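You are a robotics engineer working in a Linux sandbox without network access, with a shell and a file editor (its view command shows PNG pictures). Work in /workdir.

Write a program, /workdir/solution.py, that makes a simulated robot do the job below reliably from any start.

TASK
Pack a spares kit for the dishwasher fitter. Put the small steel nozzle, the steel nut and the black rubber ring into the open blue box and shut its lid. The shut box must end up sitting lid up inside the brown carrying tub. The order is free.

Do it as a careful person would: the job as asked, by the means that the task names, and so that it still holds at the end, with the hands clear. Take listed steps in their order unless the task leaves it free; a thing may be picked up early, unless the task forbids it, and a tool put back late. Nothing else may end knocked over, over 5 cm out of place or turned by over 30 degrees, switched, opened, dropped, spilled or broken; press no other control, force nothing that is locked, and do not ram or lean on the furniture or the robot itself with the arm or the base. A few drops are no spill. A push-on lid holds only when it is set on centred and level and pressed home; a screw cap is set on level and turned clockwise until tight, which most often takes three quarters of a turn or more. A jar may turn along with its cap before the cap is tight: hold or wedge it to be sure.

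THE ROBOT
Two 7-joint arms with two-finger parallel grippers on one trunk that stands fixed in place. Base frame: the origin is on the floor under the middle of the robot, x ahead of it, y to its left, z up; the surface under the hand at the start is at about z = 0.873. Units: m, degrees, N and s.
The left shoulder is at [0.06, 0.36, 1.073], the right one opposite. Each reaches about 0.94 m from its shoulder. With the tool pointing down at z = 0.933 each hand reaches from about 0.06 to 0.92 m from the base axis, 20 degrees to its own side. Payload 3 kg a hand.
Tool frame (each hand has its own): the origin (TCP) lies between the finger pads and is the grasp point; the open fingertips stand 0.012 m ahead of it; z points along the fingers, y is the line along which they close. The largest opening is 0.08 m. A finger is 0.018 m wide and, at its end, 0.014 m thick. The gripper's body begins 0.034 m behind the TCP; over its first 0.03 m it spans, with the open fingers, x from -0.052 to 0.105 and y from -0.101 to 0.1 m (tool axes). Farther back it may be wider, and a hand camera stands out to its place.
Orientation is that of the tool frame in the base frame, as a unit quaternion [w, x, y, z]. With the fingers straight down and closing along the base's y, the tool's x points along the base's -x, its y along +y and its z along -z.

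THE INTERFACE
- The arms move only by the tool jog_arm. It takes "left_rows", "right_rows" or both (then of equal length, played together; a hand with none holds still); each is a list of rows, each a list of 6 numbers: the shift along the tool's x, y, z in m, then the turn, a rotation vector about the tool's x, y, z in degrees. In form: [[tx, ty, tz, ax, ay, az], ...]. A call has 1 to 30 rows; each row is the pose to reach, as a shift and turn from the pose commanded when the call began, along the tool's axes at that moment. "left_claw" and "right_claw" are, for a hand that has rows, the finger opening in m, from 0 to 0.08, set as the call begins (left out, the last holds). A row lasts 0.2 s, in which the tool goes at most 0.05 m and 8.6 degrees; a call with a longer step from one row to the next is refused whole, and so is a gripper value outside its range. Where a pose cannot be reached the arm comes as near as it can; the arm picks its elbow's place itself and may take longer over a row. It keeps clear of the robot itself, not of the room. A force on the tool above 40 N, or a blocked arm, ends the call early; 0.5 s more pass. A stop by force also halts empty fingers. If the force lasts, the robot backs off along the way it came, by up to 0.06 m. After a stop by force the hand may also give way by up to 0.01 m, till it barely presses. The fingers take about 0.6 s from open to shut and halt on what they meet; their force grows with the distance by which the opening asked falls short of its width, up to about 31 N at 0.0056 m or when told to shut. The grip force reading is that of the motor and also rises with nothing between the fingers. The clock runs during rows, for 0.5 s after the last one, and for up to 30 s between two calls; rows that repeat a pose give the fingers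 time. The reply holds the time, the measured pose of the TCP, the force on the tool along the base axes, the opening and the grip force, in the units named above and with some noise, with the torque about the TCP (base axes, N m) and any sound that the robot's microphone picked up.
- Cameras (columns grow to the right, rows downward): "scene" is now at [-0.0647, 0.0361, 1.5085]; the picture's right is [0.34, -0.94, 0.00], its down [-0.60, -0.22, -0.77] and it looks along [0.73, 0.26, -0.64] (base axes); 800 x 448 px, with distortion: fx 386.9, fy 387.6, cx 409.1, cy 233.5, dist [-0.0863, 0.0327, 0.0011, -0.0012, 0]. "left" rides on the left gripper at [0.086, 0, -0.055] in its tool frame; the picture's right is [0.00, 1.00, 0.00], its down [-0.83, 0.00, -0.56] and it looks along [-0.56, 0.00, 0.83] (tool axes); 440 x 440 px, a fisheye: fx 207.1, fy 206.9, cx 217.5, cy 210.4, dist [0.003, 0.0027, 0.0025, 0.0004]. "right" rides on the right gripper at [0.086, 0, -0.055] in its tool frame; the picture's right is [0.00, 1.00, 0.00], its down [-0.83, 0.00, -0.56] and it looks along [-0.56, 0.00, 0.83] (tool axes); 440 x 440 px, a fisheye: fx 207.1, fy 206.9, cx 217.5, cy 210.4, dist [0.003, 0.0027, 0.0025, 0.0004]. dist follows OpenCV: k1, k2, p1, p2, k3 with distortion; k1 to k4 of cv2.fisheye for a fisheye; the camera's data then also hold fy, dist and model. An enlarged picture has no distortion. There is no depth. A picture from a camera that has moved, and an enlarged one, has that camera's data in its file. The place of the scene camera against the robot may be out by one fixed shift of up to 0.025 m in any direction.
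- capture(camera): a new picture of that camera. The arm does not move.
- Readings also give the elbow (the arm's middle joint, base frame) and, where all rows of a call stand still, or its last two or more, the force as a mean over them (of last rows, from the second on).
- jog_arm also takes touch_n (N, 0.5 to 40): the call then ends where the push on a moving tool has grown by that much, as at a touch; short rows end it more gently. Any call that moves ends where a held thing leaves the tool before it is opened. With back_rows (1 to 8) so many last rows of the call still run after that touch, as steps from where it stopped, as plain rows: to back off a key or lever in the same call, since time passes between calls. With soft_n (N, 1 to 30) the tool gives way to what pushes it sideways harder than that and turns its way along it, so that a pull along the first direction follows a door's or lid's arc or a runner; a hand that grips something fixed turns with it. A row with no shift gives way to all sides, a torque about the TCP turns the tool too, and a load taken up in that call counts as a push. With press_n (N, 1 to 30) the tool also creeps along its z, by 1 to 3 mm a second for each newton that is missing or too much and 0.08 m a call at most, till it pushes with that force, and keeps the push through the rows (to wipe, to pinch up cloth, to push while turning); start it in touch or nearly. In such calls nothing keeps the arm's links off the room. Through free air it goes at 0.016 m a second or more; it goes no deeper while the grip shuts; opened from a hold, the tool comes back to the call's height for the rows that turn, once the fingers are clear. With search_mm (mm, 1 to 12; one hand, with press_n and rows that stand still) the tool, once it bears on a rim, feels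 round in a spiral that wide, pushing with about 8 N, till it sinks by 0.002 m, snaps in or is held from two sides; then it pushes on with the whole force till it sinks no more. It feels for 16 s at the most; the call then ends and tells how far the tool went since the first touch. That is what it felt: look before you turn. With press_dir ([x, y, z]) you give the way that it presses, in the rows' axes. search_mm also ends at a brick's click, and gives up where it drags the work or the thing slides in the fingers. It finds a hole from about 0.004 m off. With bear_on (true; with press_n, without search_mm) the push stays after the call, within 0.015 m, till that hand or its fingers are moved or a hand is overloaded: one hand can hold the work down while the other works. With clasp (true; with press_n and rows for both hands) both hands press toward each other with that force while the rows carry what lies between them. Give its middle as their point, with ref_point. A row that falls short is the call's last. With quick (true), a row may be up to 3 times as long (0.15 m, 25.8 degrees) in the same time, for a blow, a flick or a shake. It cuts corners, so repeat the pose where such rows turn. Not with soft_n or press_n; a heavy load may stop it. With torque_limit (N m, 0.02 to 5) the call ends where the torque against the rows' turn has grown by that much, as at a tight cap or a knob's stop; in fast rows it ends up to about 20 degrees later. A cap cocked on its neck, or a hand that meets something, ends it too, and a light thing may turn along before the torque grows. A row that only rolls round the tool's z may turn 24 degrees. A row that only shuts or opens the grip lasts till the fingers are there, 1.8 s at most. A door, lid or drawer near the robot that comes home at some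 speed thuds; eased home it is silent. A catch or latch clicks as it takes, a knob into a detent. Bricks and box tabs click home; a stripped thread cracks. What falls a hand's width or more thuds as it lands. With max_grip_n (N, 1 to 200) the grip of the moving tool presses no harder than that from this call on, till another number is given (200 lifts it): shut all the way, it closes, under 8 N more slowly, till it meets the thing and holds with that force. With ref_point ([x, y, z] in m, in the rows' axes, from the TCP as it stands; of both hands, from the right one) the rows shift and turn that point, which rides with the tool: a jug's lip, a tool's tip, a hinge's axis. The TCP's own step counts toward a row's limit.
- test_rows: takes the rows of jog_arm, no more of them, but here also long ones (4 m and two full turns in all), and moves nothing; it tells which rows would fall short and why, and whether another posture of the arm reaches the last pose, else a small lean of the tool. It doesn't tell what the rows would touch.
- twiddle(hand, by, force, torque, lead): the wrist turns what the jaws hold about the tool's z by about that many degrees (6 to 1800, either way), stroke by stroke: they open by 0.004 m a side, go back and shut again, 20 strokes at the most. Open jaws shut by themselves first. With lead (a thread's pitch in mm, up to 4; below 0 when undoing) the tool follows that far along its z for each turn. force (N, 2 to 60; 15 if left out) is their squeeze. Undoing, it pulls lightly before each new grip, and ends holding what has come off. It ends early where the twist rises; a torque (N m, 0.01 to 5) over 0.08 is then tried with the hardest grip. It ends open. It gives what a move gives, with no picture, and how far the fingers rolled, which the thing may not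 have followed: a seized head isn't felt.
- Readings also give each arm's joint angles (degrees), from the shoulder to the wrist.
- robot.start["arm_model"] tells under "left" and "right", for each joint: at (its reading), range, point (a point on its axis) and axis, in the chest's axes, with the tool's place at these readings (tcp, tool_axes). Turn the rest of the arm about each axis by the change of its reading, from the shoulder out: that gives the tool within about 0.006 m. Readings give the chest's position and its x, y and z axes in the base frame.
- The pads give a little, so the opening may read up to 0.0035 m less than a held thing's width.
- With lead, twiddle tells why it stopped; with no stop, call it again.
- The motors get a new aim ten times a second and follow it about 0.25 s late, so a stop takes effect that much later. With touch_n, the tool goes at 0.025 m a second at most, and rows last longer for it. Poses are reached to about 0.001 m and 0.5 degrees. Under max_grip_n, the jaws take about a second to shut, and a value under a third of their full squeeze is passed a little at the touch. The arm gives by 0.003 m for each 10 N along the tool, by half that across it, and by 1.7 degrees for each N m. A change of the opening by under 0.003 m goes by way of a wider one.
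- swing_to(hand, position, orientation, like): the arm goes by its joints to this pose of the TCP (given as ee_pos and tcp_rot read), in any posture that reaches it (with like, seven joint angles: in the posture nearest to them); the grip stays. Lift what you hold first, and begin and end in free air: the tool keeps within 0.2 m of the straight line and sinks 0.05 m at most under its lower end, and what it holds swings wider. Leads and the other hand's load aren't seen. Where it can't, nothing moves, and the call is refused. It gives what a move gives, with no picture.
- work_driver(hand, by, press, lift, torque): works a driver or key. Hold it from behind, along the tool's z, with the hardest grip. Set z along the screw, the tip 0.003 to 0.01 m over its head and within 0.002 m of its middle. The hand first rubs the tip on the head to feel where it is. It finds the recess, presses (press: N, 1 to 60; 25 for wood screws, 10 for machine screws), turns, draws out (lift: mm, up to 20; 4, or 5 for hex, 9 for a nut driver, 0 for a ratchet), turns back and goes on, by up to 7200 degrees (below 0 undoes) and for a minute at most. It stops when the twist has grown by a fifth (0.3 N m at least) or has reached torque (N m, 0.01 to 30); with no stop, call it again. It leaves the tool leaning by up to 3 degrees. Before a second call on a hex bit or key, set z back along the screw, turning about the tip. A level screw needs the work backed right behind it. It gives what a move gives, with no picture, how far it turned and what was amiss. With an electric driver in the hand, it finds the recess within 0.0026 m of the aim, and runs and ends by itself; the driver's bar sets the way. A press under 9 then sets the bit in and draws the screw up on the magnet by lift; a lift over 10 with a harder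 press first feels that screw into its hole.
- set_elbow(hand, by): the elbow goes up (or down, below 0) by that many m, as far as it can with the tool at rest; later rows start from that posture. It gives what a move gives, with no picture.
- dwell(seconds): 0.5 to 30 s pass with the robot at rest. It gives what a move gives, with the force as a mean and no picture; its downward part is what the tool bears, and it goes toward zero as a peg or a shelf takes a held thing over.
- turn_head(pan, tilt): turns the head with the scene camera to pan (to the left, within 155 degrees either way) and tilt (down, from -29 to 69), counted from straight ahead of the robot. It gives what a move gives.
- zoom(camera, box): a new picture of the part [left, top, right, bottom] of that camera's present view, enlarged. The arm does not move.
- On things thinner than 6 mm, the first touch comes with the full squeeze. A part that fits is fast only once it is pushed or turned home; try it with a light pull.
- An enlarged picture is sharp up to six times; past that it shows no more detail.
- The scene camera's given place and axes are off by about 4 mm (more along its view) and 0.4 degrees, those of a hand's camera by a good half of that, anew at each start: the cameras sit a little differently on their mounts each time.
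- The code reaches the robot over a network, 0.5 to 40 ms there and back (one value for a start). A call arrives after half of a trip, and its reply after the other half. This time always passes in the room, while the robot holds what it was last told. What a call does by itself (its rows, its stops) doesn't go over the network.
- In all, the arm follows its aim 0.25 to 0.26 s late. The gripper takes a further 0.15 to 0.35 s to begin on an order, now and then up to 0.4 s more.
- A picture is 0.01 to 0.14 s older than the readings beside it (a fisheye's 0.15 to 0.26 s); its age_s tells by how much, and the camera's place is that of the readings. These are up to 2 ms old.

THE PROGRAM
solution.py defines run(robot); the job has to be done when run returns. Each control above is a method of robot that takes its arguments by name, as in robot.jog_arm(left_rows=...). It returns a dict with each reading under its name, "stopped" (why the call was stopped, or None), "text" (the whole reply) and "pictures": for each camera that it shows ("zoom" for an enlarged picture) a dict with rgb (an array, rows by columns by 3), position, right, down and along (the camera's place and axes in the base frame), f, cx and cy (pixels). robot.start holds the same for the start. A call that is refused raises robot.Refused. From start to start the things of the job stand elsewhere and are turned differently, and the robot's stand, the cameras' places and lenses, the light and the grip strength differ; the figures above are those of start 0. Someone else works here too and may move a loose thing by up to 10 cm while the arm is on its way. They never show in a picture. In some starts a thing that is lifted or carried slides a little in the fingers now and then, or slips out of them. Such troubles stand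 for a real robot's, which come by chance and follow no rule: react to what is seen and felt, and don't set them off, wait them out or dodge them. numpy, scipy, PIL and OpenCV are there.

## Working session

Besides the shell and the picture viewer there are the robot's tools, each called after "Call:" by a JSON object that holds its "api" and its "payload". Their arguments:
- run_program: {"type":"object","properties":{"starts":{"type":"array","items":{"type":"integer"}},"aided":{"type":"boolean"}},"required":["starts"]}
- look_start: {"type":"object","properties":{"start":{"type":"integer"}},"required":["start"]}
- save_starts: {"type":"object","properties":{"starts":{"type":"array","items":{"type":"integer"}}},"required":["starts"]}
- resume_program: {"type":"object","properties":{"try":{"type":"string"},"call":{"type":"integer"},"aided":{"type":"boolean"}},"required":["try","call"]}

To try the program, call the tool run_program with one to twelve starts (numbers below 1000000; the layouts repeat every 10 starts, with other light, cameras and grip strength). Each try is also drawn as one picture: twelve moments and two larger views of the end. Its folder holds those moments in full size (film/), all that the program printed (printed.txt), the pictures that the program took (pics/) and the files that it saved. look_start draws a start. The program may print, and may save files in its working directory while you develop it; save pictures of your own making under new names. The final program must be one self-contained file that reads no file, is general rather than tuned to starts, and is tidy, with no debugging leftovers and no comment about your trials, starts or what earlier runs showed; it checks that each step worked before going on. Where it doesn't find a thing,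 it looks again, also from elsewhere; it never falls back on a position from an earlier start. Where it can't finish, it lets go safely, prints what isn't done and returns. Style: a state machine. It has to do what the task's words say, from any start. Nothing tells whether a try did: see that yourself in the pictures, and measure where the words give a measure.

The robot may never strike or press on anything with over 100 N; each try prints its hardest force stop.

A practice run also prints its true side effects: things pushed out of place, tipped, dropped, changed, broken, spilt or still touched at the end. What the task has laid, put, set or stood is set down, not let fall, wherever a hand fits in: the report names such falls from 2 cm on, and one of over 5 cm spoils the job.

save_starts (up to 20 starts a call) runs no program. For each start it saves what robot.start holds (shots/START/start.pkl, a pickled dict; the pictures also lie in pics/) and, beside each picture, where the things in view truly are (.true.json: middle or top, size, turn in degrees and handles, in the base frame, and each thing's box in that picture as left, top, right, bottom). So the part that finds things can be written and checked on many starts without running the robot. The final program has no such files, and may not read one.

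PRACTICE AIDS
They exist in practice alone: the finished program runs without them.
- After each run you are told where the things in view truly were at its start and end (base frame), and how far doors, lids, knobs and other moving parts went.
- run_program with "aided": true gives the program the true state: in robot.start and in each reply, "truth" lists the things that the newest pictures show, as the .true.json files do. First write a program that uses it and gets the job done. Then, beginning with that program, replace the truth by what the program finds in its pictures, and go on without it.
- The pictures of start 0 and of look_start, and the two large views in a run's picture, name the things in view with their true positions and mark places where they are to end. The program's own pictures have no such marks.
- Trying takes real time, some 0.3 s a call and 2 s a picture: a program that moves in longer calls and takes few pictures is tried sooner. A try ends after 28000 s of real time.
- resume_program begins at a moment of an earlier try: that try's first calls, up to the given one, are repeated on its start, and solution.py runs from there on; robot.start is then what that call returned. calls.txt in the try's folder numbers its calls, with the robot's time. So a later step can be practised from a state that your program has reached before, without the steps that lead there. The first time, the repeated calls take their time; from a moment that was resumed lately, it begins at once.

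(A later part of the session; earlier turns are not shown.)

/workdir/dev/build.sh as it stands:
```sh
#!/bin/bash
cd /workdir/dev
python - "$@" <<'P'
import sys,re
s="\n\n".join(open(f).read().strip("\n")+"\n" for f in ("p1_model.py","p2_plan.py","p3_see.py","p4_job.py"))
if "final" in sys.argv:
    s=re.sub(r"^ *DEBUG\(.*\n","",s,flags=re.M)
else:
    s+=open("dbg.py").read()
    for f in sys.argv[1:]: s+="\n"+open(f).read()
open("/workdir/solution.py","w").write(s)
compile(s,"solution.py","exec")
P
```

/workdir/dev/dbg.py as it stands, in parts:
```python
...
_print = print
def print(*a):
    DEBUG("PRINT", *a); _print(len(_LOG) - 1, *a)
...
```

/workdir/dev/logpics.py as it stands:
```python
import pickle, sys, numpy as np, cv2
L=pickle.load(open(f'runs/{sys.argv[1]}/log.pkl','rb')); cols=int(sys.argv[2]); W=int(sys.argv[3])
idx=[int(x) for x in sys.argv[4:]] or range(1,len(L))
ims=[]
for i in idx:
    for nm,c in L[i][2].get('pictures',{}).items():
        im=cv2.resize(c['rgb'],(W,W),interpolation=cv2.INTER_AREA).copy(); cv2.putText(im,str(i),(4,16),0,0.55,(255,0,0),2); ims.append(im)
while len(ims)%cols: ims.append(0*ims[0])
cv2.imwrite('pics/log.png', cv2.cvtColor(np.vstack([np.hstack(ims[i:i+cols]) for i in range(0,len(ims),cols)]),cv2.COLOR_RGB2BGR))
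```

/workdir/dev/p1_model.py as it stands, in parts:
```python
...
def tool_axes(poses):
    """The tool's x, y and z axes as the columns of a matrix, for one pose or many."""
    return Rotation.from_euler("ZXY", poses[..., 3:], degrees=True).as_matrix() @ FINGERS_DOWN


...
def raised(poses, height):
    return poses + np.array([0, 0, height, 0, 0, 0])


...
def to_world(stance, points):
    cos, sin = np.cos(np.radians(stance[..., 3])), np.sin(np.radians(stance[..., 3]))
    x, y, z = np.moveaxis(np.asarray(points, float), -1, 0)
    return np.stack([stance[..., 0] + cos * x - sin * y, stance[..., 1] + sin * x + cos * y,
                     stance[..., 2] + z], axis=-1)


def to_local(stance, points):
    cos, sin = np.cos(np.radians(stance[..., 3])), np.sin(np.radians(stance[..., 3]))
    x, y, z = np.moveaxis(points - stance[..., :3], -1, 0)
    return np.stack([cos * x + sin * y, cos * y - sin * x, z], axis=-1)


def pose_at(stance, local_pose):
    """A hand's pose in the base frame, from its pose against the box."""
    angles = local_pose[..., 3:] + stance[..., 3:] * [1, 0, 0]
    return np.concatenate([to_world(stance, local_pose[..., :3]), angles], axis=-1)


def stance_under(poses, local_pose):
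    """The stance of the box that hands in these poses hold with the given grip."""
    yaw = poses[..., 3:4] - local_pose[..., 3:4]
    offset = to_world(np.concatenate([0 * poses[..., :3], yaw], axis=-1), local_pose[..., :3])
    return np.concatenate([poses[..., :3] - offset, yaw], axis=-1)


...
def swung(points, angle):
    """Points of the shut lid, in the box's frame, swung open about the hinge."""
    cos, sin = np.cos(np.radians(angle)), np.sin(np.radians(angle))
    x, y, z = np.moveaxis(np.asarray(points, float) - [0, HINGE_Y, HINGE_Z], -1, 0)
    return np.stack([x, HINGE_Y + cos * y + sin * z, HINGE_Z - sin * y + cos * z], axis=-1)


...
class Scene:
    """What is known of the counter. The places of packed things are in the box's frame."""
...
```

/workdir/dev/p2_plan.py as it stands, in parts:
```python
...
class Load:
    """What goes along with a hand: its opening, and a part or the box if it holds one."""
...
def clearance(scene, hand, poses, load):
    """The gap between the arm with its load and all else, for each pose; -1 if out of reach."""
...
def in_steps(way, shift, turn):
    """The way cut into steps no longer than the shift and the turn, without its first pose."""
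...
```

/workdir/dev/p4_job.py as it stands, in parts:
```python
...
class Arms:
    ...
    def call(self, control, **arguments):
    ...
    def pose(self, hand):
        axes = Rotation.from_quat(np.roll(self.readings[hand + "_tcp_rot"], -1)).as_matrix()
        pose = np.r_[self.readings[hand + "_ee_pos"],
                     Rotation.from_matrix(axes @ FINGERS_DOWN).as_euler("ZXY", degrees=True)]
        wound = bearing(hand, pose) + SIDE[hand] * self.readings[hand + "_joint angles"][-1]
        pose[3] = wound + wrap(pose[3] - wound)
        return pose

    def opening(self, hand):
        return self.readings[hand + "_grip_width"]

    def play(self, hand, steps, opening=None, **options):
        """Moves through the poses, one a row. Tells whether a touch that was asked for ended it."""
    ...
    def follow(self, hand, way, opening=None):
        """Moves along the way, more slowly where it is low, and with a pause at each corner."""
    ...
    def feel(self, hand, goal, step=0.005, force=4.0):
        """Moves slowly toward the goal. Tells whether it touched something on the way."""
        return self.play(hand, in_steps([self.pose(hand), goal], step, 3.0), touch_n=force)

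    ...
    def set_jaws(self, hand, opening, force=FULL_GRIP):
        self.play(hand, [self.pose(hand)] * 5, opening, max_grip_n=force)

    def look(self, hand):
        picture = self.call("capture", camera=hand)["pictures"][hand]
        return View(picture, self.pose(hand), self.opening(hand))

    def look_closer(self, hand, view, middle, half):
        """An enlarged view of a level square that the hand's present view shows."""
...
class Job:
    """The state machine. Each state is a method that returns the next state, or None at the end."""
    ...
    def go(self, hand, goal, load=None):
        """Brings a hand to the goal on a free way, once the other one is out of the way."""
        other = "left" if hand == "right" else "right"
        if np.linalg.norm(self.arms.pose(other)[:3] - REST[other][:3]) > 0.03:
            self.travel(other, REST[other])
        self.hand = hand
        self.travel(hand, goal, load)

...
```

Call:
{"api": "run_program", "payload": {"starts": [32,33,34,35,36,37,38,39]}}

```text
start 32: the program ran to its end; ended at 231 s after 109 calls; force stops 0; side effects: none; picture: runs/019_start32/film.png
truly, at the start (base frame, m): rinse nozzle middle [0.47, 0.05, 0.885], turned -171.0 degrees; lunch box middle [0.718, -0.005, 0.894], turned -68.0 degrees; wash arm nut middle [0.538, -0.097, 0.881], turned 72.0 degrees; drain seal middle [0.632, -0.299, 0.876], turned 143.0 degrees; clearing tub middle [0.666, 0.424, 0.938], turned -74.0 degrees; lunch box lid middle [0.821, 0.037, 0.983], turned to 105.0 degrees (shut 0.0, open 105.0)
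truly, at the end (base frame, m): rinse nozzle middle [0.634, 0.42, 0.894], turned -89.0 degrees; lunch box middle [0.661, 0.423, 0.899], turned 15.0 degrees; wash arm nut middle [0.613, 0.387, 0.89], turned 152.0 degrees; drain seal middle [0.7, 0.422, 0.885], turned -132.0 degrees; clearing tub middle [0.666, 0.424, 0.938], turned -74.0 degrees; lunch box lid middle [0.662, 0.42, 0.945], turned to -0.0 degrees (shut 0.0, open 105.0)
truly, parts that move: lunch box lid turns from 0 (shut) to 105 (open) degrees: 105 at the start, -0 to 105 on the way, -0 at the end
109 The kit is packed, shut and in the tub.
cpu 31 pics 30

start 33: the program ran to its end; ended at 285 s after 135 calls; force stops 0; side effects: none; picture: runs/019_start33/film.png
truly, at the start (base frame, m): rinse nozzle middle [0.388, -0.007, 0.885], turned -129.0 degrees; lunch box middle [0.685, -0.115, 0.894], turned 44.0 degrees; wash arm nut middle [0.453, -0.111, 0.881], turned 1.0 degrees; drain seal middle [0.586, -0.39, 0.876], turned 72.0 degrees; clearing tub middle [0.555, 0.333, 0.938], turned -107.0 degrees; lunch box lid middle [0.607, -0.035, 0.983], turned to 105.0 degrees (shut 0.0, open 105.0)
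truly, at the end (base frame, m): rinse nozzle middle [0.582, 0.325, 0.894], turned -166.0 degrees; lunch box middle [0.554, 0.332, 0.899], turned -18.0 degrees; wash arm nut middle [0.6, 0.292, 0.89], turned -7.0 degrees; drain seal middle [0.513, 0.335, 0.885], turned 30.0 degrees; clearing tub middle [0.555, 0.333, 0.938], turned -107.0 degrees; lunch box lid middle [0.553, 0.329, 0.945], turned to -0.0 degrees (shut 0.0, open 105.0)
truly, parts that move: lunch box lid turns from 0 (shut) to 105 (open) degrees: 105 at the start, -0 to 105 on the way, -0 at the end
135 The kit is packed, shut and in the tub.
cpu 43 pics 40

start 34: the program ran to its end; ended at 99 s after 51 calls; force stops 0; side effects: none; picture: runs/019_start34/film.png
truly, at the start (base frame, m): rinse nozzle middle [0.547, -0.06, 0.885], turned -16.0 degrees; lunch box middle [0.572, -0.234, 0.894], turned 89.0 degrees; wash arm nut middle [0.494, -0.395, 0.881], turned 139.0 degrees; drain seal middle [0.517, -0.46, 0.876], turned -174.0 degrees; clearing tub middle [0.547, 0.247, 0.938], turned -87.0 degrees; lunch box lid middle [0.46, -0.232, 0.983], turned to 105.0 degrees (shut 0.0, open 105.0); levelling foot middle [0.724, -0.461, 0.894], turned -90.0 degrees
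truly, at the end (base frame, m): rinse nozzle middle [0.547, -0.06, 0.885], turned -16.0 degrees; lunch box middle [0.571, -0.197, 0.894], turned 69.0 degrees; wash arm nut middle [0.494, -0.395, 0.881], turned 139.0 degrees; drain seal middle [0.517, -0.46, 0.876], turned -174.0 degrees; clearing tub middle [0.547, 0.247, 0.938], turned -87.0 degrees; lunch box lid middle [0.574, -0.198, 0.94], turned to -0.0 degrees (shut 0.0, open 105.0)
truly, parts that move: lunch box lid turns from 0 (shut) to 105 (open) degrees: 105 at the start, -0 to 105 on the way, -0 at the end
36 carry: stopped in row 13 (right hand): the held thing left the tool; the commanded pose is now the measured one
37 recover: the jaws are empty
51 Not done: the ring is not in the box; the nut is not in the box; the nozzle is not in the box; the box is not in the tub; the lid is not pressed shut.
cpu 33 pics 24

start 35: the program ran to its end; ended at 272 s after 132 calls; force stops 0; side effects: none; picture: runs/019_start35/film.png
truly, at the start (base frame, m): rinse nozzle middle [0.53, -0.303, 0.885], turned 146.0 degrees; lunch box middle [0.764, -0.236, 0.894], turned 103.0 degrees; wash arm nut middle [0.487, -0.205, 0.881], turned -70.0 degrees; drain seal middle [0.591, -0.456, 0.876], turned -135.0 degrees; clearing tub middle [0.585, 0.318, 0.938], turned -105.0 degrees; lunch box lid middle [0.655, -0.261, 0.983], turned to 105.0 degrees (shut 0.0, open 105.0); levelling foot middle [0.724, -0.511, 0.894], turned -90.0 degrees
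truly, at the end (base frame, m): rinse nozzle middle [0.555, 0.33, 0.894], turned -178.0 degrees; lunch box middle [0.584, 0.316, 0.899], turned -16.0 degrees; wash arm nut middle [0.525, 0.311, 0.89], turned 10.0 degrees; drain seal middle [0.616, 0.296, 0.885], turned -68.0 degrees; clearing tub middle [0.585, 0.318, 0.938], turned -105.0 degrees; lunch box lid middle [0.583, 0.314, 0.945], turned to -0.0 degrees (shut 0.0, open 105.0)
truly, parts that move: lunch box lid turns from 0 (shut) to 105 (open) degrees: 105 at the start, -0 to 105 on the way, -0 at the end
132 The kit is packed, shut and in the tub.
cpu 33 pics 37

start 36: the program ran to its end; ended at 250 s after 116 calls; force stops 0; side effects: none; picture: runs/019_start36/film.png
truly, at the start (base frame, m): rinse nozzle middle [0.574, -0.425, 0.885], turned 12.0 degrees; lunch box middle [0.685, -0.26, 0.894], turned 84.0 degrees; wash arm nut middle [0.441, -0.189, 0.881], turned 0.0 degrees; drain seal middle [0.807, -0.416, 0.876], turned -78.0 degrees; clearing tub middle [0.655, 0.159, 0.938], turned 86.0 degrees; lunch box lid middle [0.574, -0.248, 0.983], turned to 105.0 degrees (shut 0.0, open 105.0)
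truly, at the end (base frame, m): rinse nozzle middle [0.63, 0.164, 0.894], turned 16.0 degrees; lunch box middle [0.649, 0.157, 0.899], turned -3.0 degrees; wash arm nut middle [0.6, 0.137, 0.89], turned 3.0 degrees; drain seal middle [0.697, 0.149, 0.885], turned -31.0 degrees; clearing tub middle [0.655, 0.159, 0.938], turned 86.0 degrees; lunch box lid middle [0.649, 0.154, 0.945], turned to -0.0 degrees (shut 0.0, open 105.0)
truly, parts that move: lunch box lid turns from 0 (shut) to 105 (open) degrees: 105 at the start, -0 to 105 on the way, -0 at the end
116 The kit is packed, shut and in the tub.
cpu 35 pics 33

start 37: the program ran to its end; ended at 265 s after 125 calls; force stops 0; side effects: none; picture: runs/019_start37/film.png
truly, at the start (base frame, m): rinse nozzle middle [0.558, -0.194, 0.885], turned -78.0 degrees; lunch box middle [0.761, -0.211, 0.894], turned 177.0 degrees; wash arm nut middle [0.414, -0.145, 0.881], turned -167.0 degrees; drain seal middle [0.57, -0.423, 0.876], turned 85.0 degrees; clearing tub middle [0.625, 0.155, 0.938], turned -8.0 degrees; lunch box lid middle [0.755, -0.323, 0.983], turned to 105.0 degrees (shut 0.0, open 105.0)
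truly, at the end (base frame, m): rinse nozzle middle [0.624, 0.179, 0.894], turned -91.0 degrees; lunch box middle [0.644, 0.159, 0.899], turned 172.0 degrees; wash arm nut middle [0.584, 0.184, 0.89], turned -134.0 degrees; drain seal middle [0.685, 0.163, 0.885], turned 72.0 degrees; clearing tub middle [0.625, 0.155, 0.938], turned -8.0 degrees; lunch box lid middle [0.644, 0.161, 0.945], turned to -0.0 degrees (shut 0.0, open 105.0)
truly, parts that move: lunch box lid turns from 0 (shut) to 105 (open) degrees: 105 at the start, -0 to 105 on the way, -0 at the end
125 The kit is packed, shut and in the tub.
cpu 39 pics 39

start 38: the program ran to its end; ended at 267 s after 126 calls; force stops 0; side effects: none; picture: runs/019_start38/film.png
truly, at the start (base frame, m): rinse nozzle middle [0.439, -0.297, 0.885], turned -9.0 degrees; lunch box middle [0.632, -0.222, 0.894], turned 78.0 degrees; wash arm nut middle [0.626, -0.466, 0.881], turned -144.0 degrees; drain seal middle [0.792, -0.39, 0.876], turned 177.0 degrees; clearing tub middle [0.69, 0.2, 0.938], turned -98.0 degrees; lunch box lid middle [0.522, -0.2, 0.983], turned to 105.0 degrees (shut 0.0, open 105.0)
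truly, at the end (base frame, m): rinse nozzle middle [0.73, 0.176, 0.894], turned 54.0 degrees; lunch box middle [0.689, 0.181, 0.899], turned -8.0 degrees; wash arm nut middle [0.746, 0.151, 0.89], turned -160.0 degrees; drain seal middle [0.647, 0.178, 0.885], turned 176.0 degrees; clearing tub middle [0.69, 0.2, 0.938], turned -98.0 degrees; lunch box lid middle [0.688, 0.178, 0.945], turned to -0.0 degrees (shut 0.0, open 105.0)
truly, parts that move: lunch box lid turns from 0 (shut) to 105 (open) degrees: 105 at the start, -0 to 105 on the way, -0 at the end
126 The kit is packed, shut and in the tub.
cpu 31 pics 33

start 39: the program ran to its end; ended at 318 s after 149 calls; force stops 0; side effects: none; picture: runs/019_start39/film.png
truly, at the start (base frame, m): rinse nozzle middle [0.468, -0.004, 0.885], turned -125.0 degrees; lunch box middle [0.668, -0.237, 0.894], turned -145.0 degrees; wash arm nut middle [0.474, -0.185, 0.881], turned 169.0 degrees; drain seal middle [0.543, -0.45, 0.876], turned -25.0 degrees; clearing tub middle [0.537, 0.293, 0.938], turned -89.0 degrees; lunch box lid middle [0.733, -0.328, 0.983], turned to 105.0 degrees (shut 0.0, open 105.0); levelling foot middle [0.674, -0.471, 0.894], turned -90.0 degrees
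truly, at the end (base frame, m): rinse nozzle middle [0.595, 0.308, 0.894], turned 81.0 degrees; lunch box middle [0.538, 0.297, 0.899], turned -179.0 degrees; wash arm nut middle [0.555, 0.319, 0.89], turned 129.0 degrees; drain seal middle [0.495, 0.306, 0.885], turned -63.0 degrees; clearing tub middle [0.537, 0.293, 0.938], turned -89.0 degrees; lunch box lid middle [0.538, 0.299, 0.945], turned to -0.0 degrees (shut 0.0, open 105.0)
truly, parts that move: lunch box lid turns from 0 (shut) to 105 (open) degrees: 105 at the start, -0 to 105 on the way, -0 at the end
27 grip: stopped in row 5 (right hand): the held thing left the tool; the commanded pose is now the measured one
149 The kit is packed, shut and in the tub.
cpu 44 pics 45
```

```bash
cd /workdir; cp solution.py dev/solution_v1_debug.py; grep -v tile runs/019_start34/trace.txt | grep -v zoom | cut -c1-200 | sed -n 16,60p; echo; grep -B9 -A12 "left the tool" runs/019_start39/trace.txt | cut -c1-200 | head -40
```

```text
   19 35.200 r [0.559 -0.563 1.239 -0.000 0.000 0.000] F [-0.7, 0.5, -0.3] w 0.080 0.200  
   20 capture 
   26 43.100 r [0.438 -0.083 1.240 0.000 0.000 0.000] F [-0.8, -0.8, 0.2] w 0.080 0.000  
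   27 capture 
STATE choose
STATE reach
move right box [0.637 -0.234 0.903 88.5 8.5 0.000] [0.547 0.178 0.908 2.7 8.5 0.000]
   29 50.600 r [0.648 -0.237 0.964 88.4 8.4 -0.043] F [-0.8, 0.6, 0.0] w 0.030 0.000  
   30 capture 
box 0.029 [0.570 -0.227 0.873 89.8] 105.000
shift [-0.001 0.006 0.000 1.310 0.000 0.000] [0.010]
STATE grip
   31 52.500 r [0.642 -0.227 0.948 89.8 8.4 -0.145] F [0.3, -0.2, 0.4] w 0.030 0.100  
   32 54.800 r [0.636 -0.228 0.905 90.0 8.5 0.245] F [0.2, -0.6, 0.5] w 0.030 0.000  
   33 55.900 r [0.636 -0.227 0.904 90.0 8.4 0.245] F [0.1, -0.2, -0.5] w 0.030 0.100  
   34 57.900 r [0.636 -0.227 0.904 89.9 8.1 0.169] F [-0.3, 0.6, 0.6] w 0.003 28.600  
   35 59.400 r [0.646 -0.229 0.963 89.5 9.0 -0.207] F [0.0, 0.3, -1.6] w 0.003 28.700  
STATE carry
   36 62.400 r [0.618 -0.121 1.064 66.5 8.8 0.099] F [0.5, 1.0, 0.0] w 0.000 21.000 stopped in row 13 (right hand): the held thing left the tool; the commanded pose is now the measured {'heard': 'thud
PRINT carry: stopped in row 13 (right hand): the held thing left the tool; the commanded pose is now the measured one
STATE recover
   37 63.900 r [0.618 -0.123 1.064 66.5 8.8 0.099] F [0.6, 0.2, 0.0] w 0.000 20.500  
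PRINT recover: the jaws are empty
STATE recover
   38 67.000 r [0.626 -0.127 1.122 66.5 8.8 0.099] F [0.4, 1.7, -0.7] w 0.000 21.300  
   39 70.100 r [0.369 -0.460 1.249 -0.229 -0.000 0.229] F [0.0, 0.4, 0.3] w 0.000 20.800  
   40 72.200 r [0.369 -0.460 1.249 -0.229 -0.000 0.229] F [0.2, 1.5, 0.3] w 0.030 0.000  
STATE survey
   41 74.300 l [0.560 0.360 1.241 0.000 0.000 0.000] F [0.5, 0.9, 0.7] w 0.080 0.100  
   42 capture 
   43 76.900 l [0.599 0.082 1.238 -0.000 0.000 0.000] F [-0.1, -0.3, 0.1] w 0.080 0.100  
   44 capture 
   45 80.300 l [0.370 0.456 1.251 -0.000 0.000 0.000] F [-0.5, -0.4, -0.8] w 0.080 0.000  
   46 82.800 r [0.479 -0.159 1.241 0.229 0.344 -0.001] F [0.1, 0.2, -0.4] w 0.030 0.000  
   47 capture 
   48 85.300 r [0.600 -0.423 1.241 -0.229 -0.115 -0.000] F [0.0, 0.0, 1.0] w 0.030 0.000  
   49 capture 
tub 0.037 [0.544 0.245 0.873 92.5]
box 0.247 [0.587 -0.198 0.873 62.5] 105.000 0.046 [0.571 -0.194 0.873 68.8] 0.000
STATE choose
   50 96.600 r [0.600 -0.423 1.241 -0.229 -0.115 -0.000] F [-0.5, -0.2, -0.5] w 0.030 0.000  
   51 98.700 r [0.371 -0.458 1.253 0.344 -0.115 -0.114] F [0.2, 0.3, -0.1] w 0.030 0.100  
PRINT Not done: the ring is not in the box; the nut is not in the box; the nozzle is not in the box; the box is not in the tub; the lid is not pressed shut.

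   21 38.600 r [0.541 -0.452 0.946 -30.0 0.051 0.251] F [-0.4, 0.5, -0.6] w 0.070 0.100  
   22 capture 
   23 zoom [117, 94, 305, 282]
near ring 0.752 [0.542 -0.450] nut 0.583 [0.537 -0.447]
shift [0.002 0.001 0.000 0.000 0.000 0.000] [0.013]
STATE grip
   24 40.500 r [0.542 -0.450 0.932 -30.0 0.008 -0.472] F [1.1, 0.4, 0.4] w 0.070 0.100  
   25 42.900 r [0.541 -0.449 0.890 -30.0 0.000 0.000] F [0.2, -0.3, 0.5] w 0.070 0.000  
   26 45.300 r [0.542 -0.451 0.885 -30.0 0.000 0.000] F [-0.4, -0.7, 0.0] w 0.070 0.000 stopped in row 9 (right hand): the force on the tool changed by as much as was asked; the commanded  
   27 52.000 r [0.542 -0.451 0.885 -30.0 0.000 0.000] F [-0.8, 0.6, -0.4] w 0.039 0.700 stopped in row 5 (right hand): the held thing left the tool; the commanded pose is now the measured  
PRINT grip: stopped in row 5 (right hand): the held thing left the tool; the commanded pose is now the measured one
STATE recover
   28 53.500 r [0.542 -0.450 0.886 -30.0 0.000 0.000] F [-0.3, -0.1, 1.5] w 0.033 1.300  
   29 55.500 r [0.542 -0.450 0.915 -30.0 0.000 0.000] F [-1.0, -0.7, -0.3] w 0.033 1.900  
   30 58.000 r [0.542 -0.451 0.947 -30.0 0.000 0.000] F [0.0, -0.5, -0.1] w 0.033 1.600  
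   31 61.400 r [0.541 -0.450 0.894 -30.0 -0.030 0.111] F [-0.2, -0.6, 0.7] w 0.033 1.500  
   32 64.400 r [0.542 -0.451 0.885 -30.0 0.000 0.000] F [1.0, 0.0, 0.3] w 0.033 1.000 stopped in row 13 (right hand): the force on the tool changed by as much as was asked; the commanded 
   33 65.200 r [0.542 -0.451 0.886 -30.0 0.000 0.000] F [1.1, -0.2, 0.4] w 0.033 1.600  
   34 67.100 r [0.542 -0.451 0.886 -30.0 0.000 0.000] F [0.3, 0.3, -0.4] w 0.058 0.100  
   35 68.700 r [0.541 -0.451 0.946 -30.0 0.000 0.000] F [0.0, 1.0, -0.7] w 0.058 0.000  
   36 71.800 r [0.541 -0.451 1.006 -30.0 0.000 0.000] F [-0.3, -0.2, 0.5] w 0.058 0.100  
   37 75.200 r [0.370 -0.459 1.249 -0.115 0.229 0.115] F [-0.1, 0.6, 0.0] w 0.058 0.000  
   38 77.100 r [0.370 -0.459 1.249 -0.115 0.229 0.115] F [-0.3, 0.3, -0.1] w 0.030 0.100  
```

View /workdir/runs/019_start34/film.png

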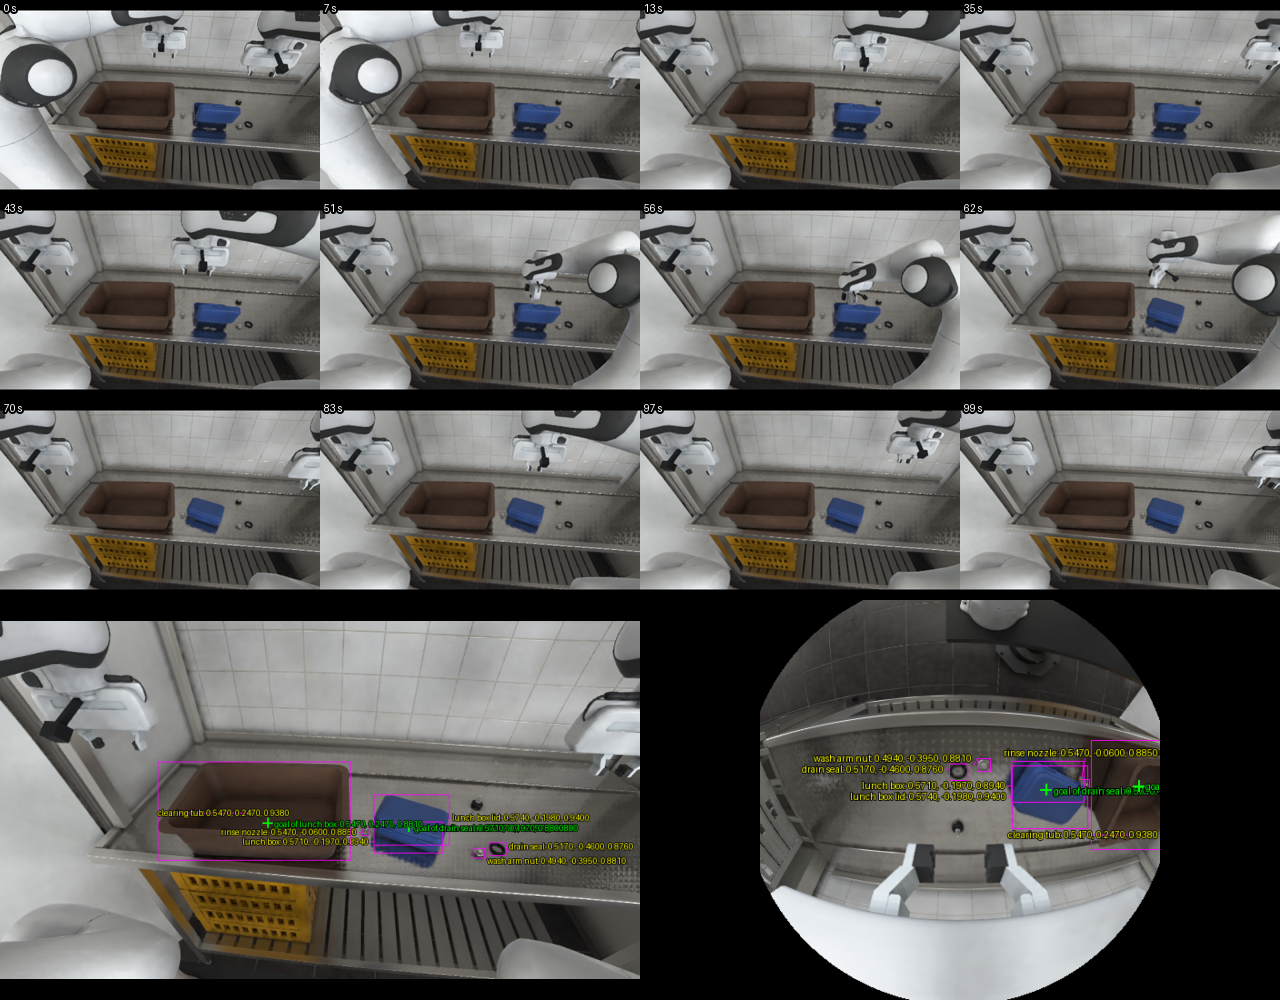

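```bash
cd /workdir/dev; cat > x_common.py <<'E'

def true_scene_from(job):
    T = {t['name']: t for l in _LOG for t in l[2].get('truth', [])}
    st = lambda n: np.array([*T[n]['centre'][:2], T[n]['foot_top_z'][0], T[n]['yaw']])
    return T, st
def truth(names=('lunch box', 'lunch box lid')):
    T = {t['name']: t for l in _LOG for t in l[2].get('truth', [])}
    return [(T[n]['centre'], T[n].get('yaw'), T[n].get('tilt'), T[n].get('now')) for n in names if n in T]
E
cat > x1.py <<'E'
def _run(robot):
    j = Job(robot); a = j.arms
    box = np.array([0.571, -0.197, 0.873, 69.0])
    j.scene = Scene(0.39, np.array([0.547, 0.247, 0.873, -87.0]), box, 0.0)
    # look at the front (local -y) from low down: camera on the outside, looking toward the box
    for loc in ([0, -0.06, 0.13, 90, 0, 0], [0, -0.11, 0.06, 90, 0, -10], [0.03, -0.1, 0.1, 0, 0, 0], [0.12, -0.11, 0.04, 150, 0, 0]):
        p = pose_at(box, np.array(loc, float))
        print(p, clearance(j.scene, 'right', p[None], Load(0.08)))
        try: j.go('right', p, Load(0.08))
        except Setback as e: print(e); continue
        v = a.look('right'); a.look_closer('right', v, to_world(box, [0, -0.07, 0.045]), 0.02)
E
./build.sh x_common.py x1.py; cat ../runs/019_start34/calls.txt | tail -5
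```

```text
47 82.8 s capture
48 85.3 s jog_arm
49 85.3 s capture
50 96.6 s jog_arm
51 98.7 s jog_arm
```

Call:
{"api": "resume_program", "payload": {"try": "019_start34", "call": 51, "aided": true}}

```text
start 34: the program ran to its end; ended at 118 s after 11 calls; force stops 0; side effects: none; picture: runs/020_start34/film.png
truly, at the start (base frame, m): rinse nozzle middle [0.547, -0.06, 0.885], turned -16.0 degrees; lunch box middle [0.572, -0.234, 0.894], turned 89.0 degrees; wash arm nut middle [0.494, -0.395, 0.881], turned 139.0 degrees; drain seal middle [0.517, -0.46, 0.876], turned -174.0 degrees; clearing tub middle [0.547, 0.247, 0.938], turned -87.0 degrees; lunch box lid middle [0.46, -0.232, 0.983], turned to 105.0 degrees (shut 0.0, open 105.0); levelling foot middle [0.724, -0.461, 0.894], turned -90.0 degrees
truly, at the end (base frame, m): rinse nozzle middle [0.547, -0.06, 0.885], turned -16.0 degrees; lunch box middle [0.571, -0.197, 0.894], turned 69.0 degrees; wash arm nut middle [0.494, -0.395, 0.881], turned 139.0 degrees; drain seal middle [0.517, -0.46, 0.876], turned -174.0 degrees; clearing tub middle [0.547, 0.247, 0.938], turned -87.0 degrees; lunch box lid middle [0.574, -0.198, 0.94], turned to -0.0 degrees (shut 0.0, open 105.0); levelling foot middle [0.724, -0.461, 0.894], turned -90.0 degrees
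truly, parts that move: lunch box lid turns from 0 (shut) to 105 (open) degrees: 105 at the start, -0 to 105 on the way, -0 at the end
0 [  0.62701483  -0.21850208   1.003      159.           0.
   0.        ] [0.047]
4 [  0.67369385  -0.23642047   0.933      159.           0.
 -10.        ] [0.02317734]
7 [ 0.67510908 -0.20482938  0.973      69.          0.          0.        ] [0.017]
11 [ 7.16698001e-01 -1.24390823e-01  9.13000000e-01  2.19000000e+02
  0.00000000e+00  0.00000000e+00] [-1.]
11 no free way was found for the right hand
cpu 0 pics 6
```

```bash
cd /workdir; python dev/logpics.py 020_start34 3 500 2 6 9 3 7 10
```

```text
(no output)
```

View /workdir/pics/log.png

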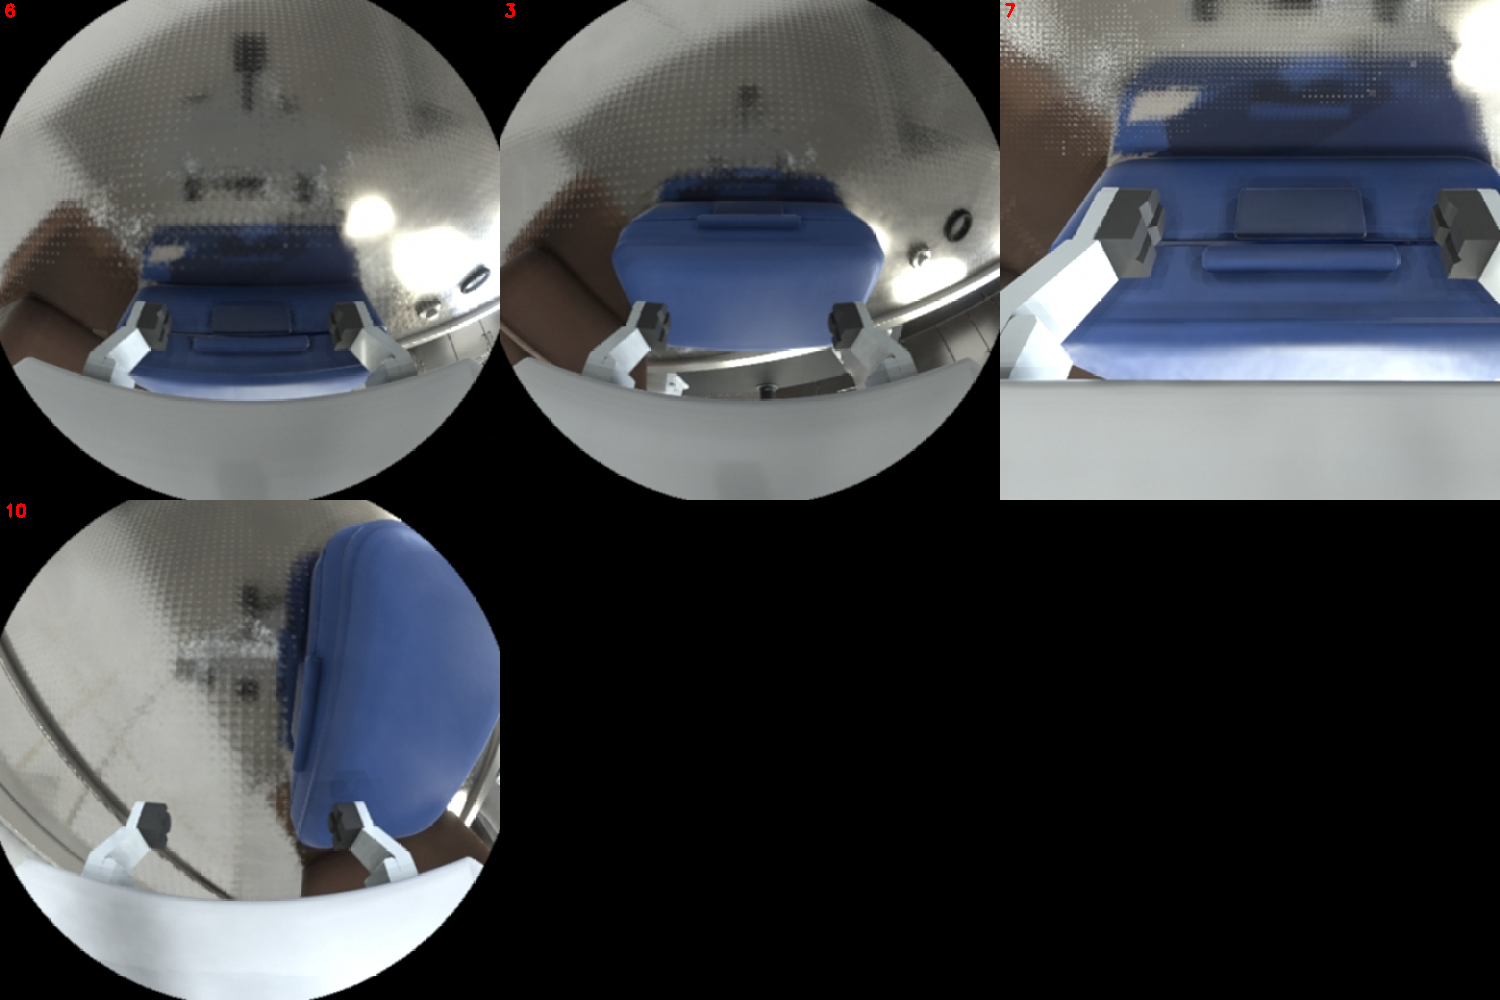

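```bash
cd /workdir/dev; cat > x1.py <<'E'
def _run(robot):
    j = Job(robot); a = j.arms; h = 'right'
    box = np.array([0.571, -0.197, 0.873, 69.0])
    j.scene = Scene(0.39, np.array([0.547, 0.247, 0.873, -87.0]), box, 0.0)
    P = lambda *loc: pose_at(box, np.array(loc, float))
    def show(tag):
        r = a.call('dwell', seconds=0.7); a.call('capture', camera=h)
        _print(tag, 'loc', to_local(box, a.pose(h)[:3]).round(4), 'F', r[h + '_mean force'], 'w', a.opening(h), r[h+'_finger_force'], r.get('heard'), truth())
    j.go(h, P(0, -0.1, 0.11, 90, 0, 0), Load(0.08))
    a.follow(h, [P(0, -0.1, 0.054, 90, 0, 0)])
    a.play(h, in_steps([a.pose(h), P(0, -0.074, 0.054, 90, 0, 0)], 0.002, 3)); show('pushed')
    a.play(h, [P(0, -0.0748, 0.054, 90, 0, 0)])
    a.set_jaws(h, 0, 200); show('shut')
    for dz in (0.002, 0.004, 0.007, 0.012, 0.02, 0.03):
        try: a.play(h, in_steps([a.pose(h), P(0, -0.0748 + dz * dz / 0.28, 0.054 + dz, 90, 0, np.degrees(dz / 0.14) * 1)], 0.001, 3))
        except Setback as e: _print(e)
        show(dz)
E
./build.sh x_common.py x1.py
```

```text
(no output)
```

Call:
{"api": "resume_program", "payload": {"try": "019_start34", "call": 51, "aided": true}}

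```text
start 34: the program ran to its end; ended at 133 s after 28 calls; force stops 0; side effects: staff lunch box lid is still touched; picture: runs/021_start34/film.png
truly, at the start (base frame, m): rinse nozzle middle [0.547, -0.06, 0.885], turned -16.0 degrees; lunch box middle [0.572, -0.234, 0.894], turned 89.0 degrees; wash arm nut middle [0.494, -0.395, 0.881], turned 139.0 degrees; drain seal middle [0.517, -0.46, 0.876], turned -174.0 degrees; clearing tub middle [0.547, 0.247, 0.938], turned -87.0 degrees; lunch box lid middle [0.46, -0.232, 0.983], turned to 105.0 degrees (shut 0.0, open 105.0); levelling foot middle [0.724, -0.461, 0.894], turned -90.0 degrees
truly, at the end (base frame, m): rinse nozzle middle [0.547, -0.06, 0.885], turned -16.0 degrees; lunch box middle [0.569, -0.196, 0.895], turned 69.0 degrees; wash arm nut middle [0.494, -0.395, 0.881], turned 139.0 degrees; drain seal middle [0.517, -0.46, 0.876], turned -174.0 degrees; clearing tub middle [0.547, 0.247, 0.938], turned -87.0 degrees; lunch box lid middle [0.566, -0.195, 0.954], turned to 11.2 degrees (shut 0.0, open 105.0); levelling foot middle [0.724, -0.461, 0.894], turned -90.0 degrees
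truly, parts that move: lunch box lid turns from 0 (shut) to 105 (open) degrees: 105 at the start, -0 to 105 on the way, 11.2 at the end
pushed loc [ 0.0007 -0.0738  0.0543] F [0.24, -0.09, -0.11] w 0.0797 0.0 None [([0.567, -0.195, 0.894], 69.0, 0, None), ([0.57, -0.196, 0.94], None, None, -0.0)]
shut loc [-0.0006 -0.0744  0.0541] F [-0.06, -0.28, 0.02] w 0.0698 29.0 None [([0.567, -0.195, 0.894], 69.0, 0, None), ([0.569, -0.196, 0.94], None, None, -0.0)]
0.002 loc [ 0.0009 -0.0747  0.055 ] F [-0.3, -0.13, -0.44] w 0.0698 28.7 None [([0.568, -0.194, 0.894], 69.0, 0, None), ([0.57, -0.195, 0.94], None, None, 0.3)]
0.004 loc [-0.0003 -0.075   0.0592] F [-0.03, 0.07, -0.39] w 0.0698 29.2 None [([0.568, -0.196, 0.895], 69.0, 0, None), ([0.57, -0.197, 0.942], None, None, 1.9)]
0.007 loc [ 0.0007 -0.0742  0.0609] F [-0.09, -0.34, -0.13] w 0.0698 29.0 None [([0.568, -0.195, 0.895], 69.0, 0, None), ([0.569, -0.196, 0.943], None, None, 2.6)]
0.012 loc [-0.0013 -0.075   0.0653] F [-0.02, 0.06, -0.01] w 0.0698 29.5 None [([0.568, -0.197, 0.894], 69.0, 0, None), ([0.569, -0.197, 0.945], None, None, 4.2)]
0.02 loc [ 0.0007 -0.0732  0.0749] F [-0.08, 0.17, -0.55] w 0.0698 28.7 None [([0.569, -0.195, 0.895], 69.0, 0, None), ([0.568, -0.195, 0.95], None, None, 7.9)]
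0.03 loc [-0.0001 -0.0716  0.0833] F [0.27, 0.29, 0.04] w 0.0698 28.7 None [([0.569, -0.196, 0.895], 69.0, 0, None), ([0.566, -0.195, 0.954], None, None, 11.2)]
cpu 0 pics 8
```

```bash
cd /workdir/dev; cat > x1.py <<'E'
def _run(robot):
    j = Job(robot); a = j.arms; h = 'right'
    box = np.array([0.571, -0.197, 0.873, 69.0])
    j.scene = Scene(0.39, np.array([0.547, 0.247, 0.873, -87.0]), box, 0.0)
    RIB = np.array([0, -0.0725, 0.05]); CORNER = np.array([-0.006, 0, 0.008])
    def at(theta, pitch):
        p = np.r_[swung(RIB, theta), 90, 0, pitch]
        p[:3] -= tool_axes(p) @ CORNER
        return p
    def show(tag):
        r = a.call('dwell', seconds=0.5); v = a.look(h)
        if tag in (0, 45, 90): a.look_closer(h, v, a.pose(h)[:3], 0.015)
        _print(tag, 'F', r[h + '_mean force'], 'w', a.opening(h), r[h+'_finger_force'], r.get('heard'), truth())
    g = at(0, 0)
    j.go(h, pose_at(box, g + [0, -0.02, 0.06, 0, 0, 0]), Load(0.08))
    a.follow(h, [pose_at(box, g + [0, -0.02, 0, 0, 0, 0])])
    a.feel(h, pose_at(box, g + [0, 0.006, 0, 0, 0, 0]), 0.002)
    box = stance_under(a.pose(h), g)
    a.set_jaws(h, 0, 10); show(0)
    last = 0
    for th in (15, 30, 45, 60, 75, 90, 102):
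        try: a.play(h, [pose_at(box, at(t, -t * 0.0)) for t in np.linspace(last, th, 6)[1:]])
        except Setback as e: _print(e)
        last = th; show(th)
    a.set_jaws(h, 0.08); a.follow(h, [raised(a.pose(h), 0.06)]); show('end')
E
./build.sh x_common.py x1.py
```

```text
(no output)
```

Call:
{"api": "resume_program", "payload": {"try": "019_start34", "call": 51, "aided": true}}

```text
start 34: the program ran to its end; ended at 138 s after 35 calls; force stops 0; side effects: none; picture: runs/022_start34/film.png
truly, at the start (base frame, m): rinse nozzle middle [0.547, -0.06, 0.885], turned -16.0 degrees; lunch box middle [0.572, -0.234, 0.894], turned 89.0 degrees; wash arm nut middle [0.494, -0.395, 0.881], turned 139.0 degrees; drain seal middle [0.517, -0.46, 0.876], turned -174.0 degrees; clearing tub middle [0.547, 0.247, 0.938], turned -87.0 degrees; lunch box lid middle [0.46, -0.232, 0.983], turned to 105.0 degrees (shut 0.0, open 105.0); levelling foot middle [0.724, -0.461, 0.894], turned -90.0 degrees
truly, at the end (base frame, m): rinse nozzle middle [0.547, -0.06, 0.885], turned -16.0 degrees; lunch box middle [0.561, -0.192, 0.894], turned 69.0 degrees; wash arm nut middle [0.494, -0.395, 0.881], turned 139.0 degrees; drain seal middle [0.517, -0.46, 0.876], turned -174.0 degrees; clearing tub middle [0.547, 0.247, 0.938], turned -87.0 degrees; lunch box lid middle [0.457, -0.152, 0.983], turned to 105.0 degrees (shut 0.0, open 105.0)
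truly, parts that move: lunch box lid turns from 0 (shut) to 105 (open) degrees: 105 at the start, -0 to 105 on the way, 105 at the end
0 F [0.31, 0.51, 0.16] w 0.0703 8.7 None [([0.566, -0.194, 0.894], 69.0, 0, None), ([0.568, -0.195, 0.94], None, None, -0.0)]
15 F [-0.22, -0.29, -0.57] w 0.0703 8.2 None [([0.565, -0.194, 0.895], 69.0, 0, None), ([0.559, -0.192, 0.959], None, None, 15.2)]
30 F [0.12, 0.21, -0.24] w 0.0703 8.1 None [([0.565, -0.193, 0.894], 69.0, 0, None), ([0.548, -0.186, 0.974], None, None, 29.8)]
45 F [-0.42, 0.09, -0.63] w 0.0703 9.1 None [([0.565, -0.194, 0.894], 69.0, 0, None), ([0.532, -0.181, 0.986], None, None, 45.2)]
60 F [-0.56, -0.67, -0.19] w 0.0703 8.8 None [([0.563, -0.193, 0.894], 69.0, 0, None), ([0.513, -0.174, 0.992], None, None, 59.2)]
75 F [-0.04, -0.06, 1.46] w 0.0703 9.2 None [([0.562, -0.192, 0.894], 69.0, 0, None), ([0.494, -0.165, 0.995], None, None, 74.1)]
90 F [0.22, -0.11, 4.74] w 0.0703 9.2 None [([0.561, -0.193, 0.894], 69.0, 0, None), ([0.475, -0.159, 0.992], None, None, 88.5)]
102 F [-1.35, 0.46, 7.08] w 0.0703 9.0 None [([0.561, -0.192, 0.894], 69.0, 0, None), ([0.461, -0.154, 0.986], None, None, 100.9)]
end F [0.09, 0.12, 0.09] w 0.0798 0.0 None [([0.561, -0.192, 0.894], 69.0, 0, None), ([0.457, -0.152, 0.983], None, None, 105.0)]
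cpu 1 pics 12
```

```bash
cd /workdir/dev; cat > summ.py <<'E'
import sys,re,glob,numpy as np
for d in sorted(sum((glob.glob(f'/workdir/runs/{a}*') for a in sys.argv[1:]),[])):
    out=[]; L=open(d+'/trace.txt').read().split('\n'); st=''
    for l in L:
        if l.startswith('STATE'): st=l[6:]
        if l.startswith('move'):
            w=l.split(); nums=[np.array(x.split(),float) for x in re.findall(r'\[([^\]]*)\]',l)]; lv=nums[1]
            out.append(f'| {w[1][0]}.{w[2]}'+(f'^{nums[0][5]:.0f}' if nums[0][5] else ''))
        if l.startswith('shift'):
            n=np.array(re.findall(r'\[([^\]]*)\]',l)[0].split(),float); s=np.hypot(*n[:2])*1000
            if s>5: out.append(f's{s:.0f}')
        if st=='put_down' and 'as much as' in l:
            z=float(re.findall(r'\[([^\]]*)\]',l)[0].split()[2]); e=(z-lv[2])*1000
            if abs(e)>2.5: out.append(f'z{e:+.0f}')
        if l.startswith('PRINT') and 'kit is packed' not in l: out.append('!'+l[6:].replace('stopped in row','row').replace('; the commanded pose is now the measured one','')[:60])
        if l.startswith('STATE open_lid'): out.append('| OPEN')
    print(d.split('/')[-1],' '.join(out))
E
python summ.py 018 019; grep -h "^near" ../runs/01[89]*/trace.txt | awk '{print $2,$3}' | sort -k1,1 -k2,2n | awk '{a[$1]=a[$1]" "$2} END{for(k in a)print k,a[k]}'; grep -h "^in box" ../runs/01[89]*/trace.txt | grep nozzle | cut -c8-
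```

```text
018_start30 | l.box | l.ring s6 | l.nut s6 | l.box | l.nozzle s7
018_start31 | r.box | r.ring | r.nut | r.nozzle | l.box
019_start32 | r.ring | r.nut | l.nozzle | l.box
019_start33 | r.box | r.ring | r.nut | r.nozzle | l.box
019_start34 | r.box s6 !carry: row 13 (right hand): the held thing left the tool !recover: the jaws are empty !Not done: the ring is not in the box; the nut is not in the 
019_start35 | r.box^-12 | r.ring | r.nut | r.nozzle | l.box
019_start36 | r.ring^-12 | r.box | r.nut | r.nozzle
019_start37 | r.ring | r.nut | r.nozzle | l.box^-12
019_start38 | r.box | r.ring | r.nut | r.nozzle s6 | r.box
019_start39 | r.ring !grip: row 5 (right hand): the held thing left the tool | r.ring | r.nozzle^-24 | r.nut | l.box s5
nut  0.503 0.535 0.561 0.606 0.664 0.670 0.678 0.701
ring  0.399 0.722 0.726 0.730 0.742 0.751 0.752 0.767 0.795 0.817 0.824
nozzle  0.463 0.498 0.507 0.516 0.598 0.599 0.607 0.628 0.656
ring 0.599 ring 0.833 nut 0.622 nut 0.601 nozzle 0.612
ring 0.549 ring 0.825 nut 0.690 nut 0.666 nozzle 0.686
ring 0.830 ring 0.562 nut 0.617 nut 0.624 nozzle 0.640
ring 0.589 ring 0.793 nut 0.664 nut 0.651 nozzle 0.682 foot 0.492
ring 0.566 ring 0.829 nut 0.669 nut 0.653 nozzle 0.659 foot 0.491
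ring 0.796 ring 0.461 nut 0.587 nut 0.723 nozzle 0.655
ring 0.825 ring 0.502 nut 0.671 nut 0.626 nozzle 0.629 foot 0.464
ring 0.502 ring 0.795 nut 0.762 nut 0.536 nozzle 0.699 foot 0.455
ring 0.613 ring 0.817 nut 0.709 nut 0.557 nozzle 0.676 foot 0.485
ring 0.617 ring 0.792 nut 0.540 nut 0.606 nozzle 0.581
ring 0.799 nut 0.720 nut 0.679 nozzle 0.659
ring 0.550 ring 0.830 nut 0.609 nut 0.678 nozzle 0.608
ring 0.812 ring 0.477 nut 0.676 nut 0.724 nozzle 0.702 foot 0.496
ring 0.841 ring 0.510 nut 0.604 nut 0.578 nozzle 0.692 foot 0.519
ring 0.813 nut 0.670 nozzle 0.689 foot 0.462
ring 0.821 ring 0.502 nut 0.678 nut 0.716 nozzle 0.687
ring 0.835 ring 0.537 nut 0.661 nut 0.620 nozzle 0.671 foot 0.458
```

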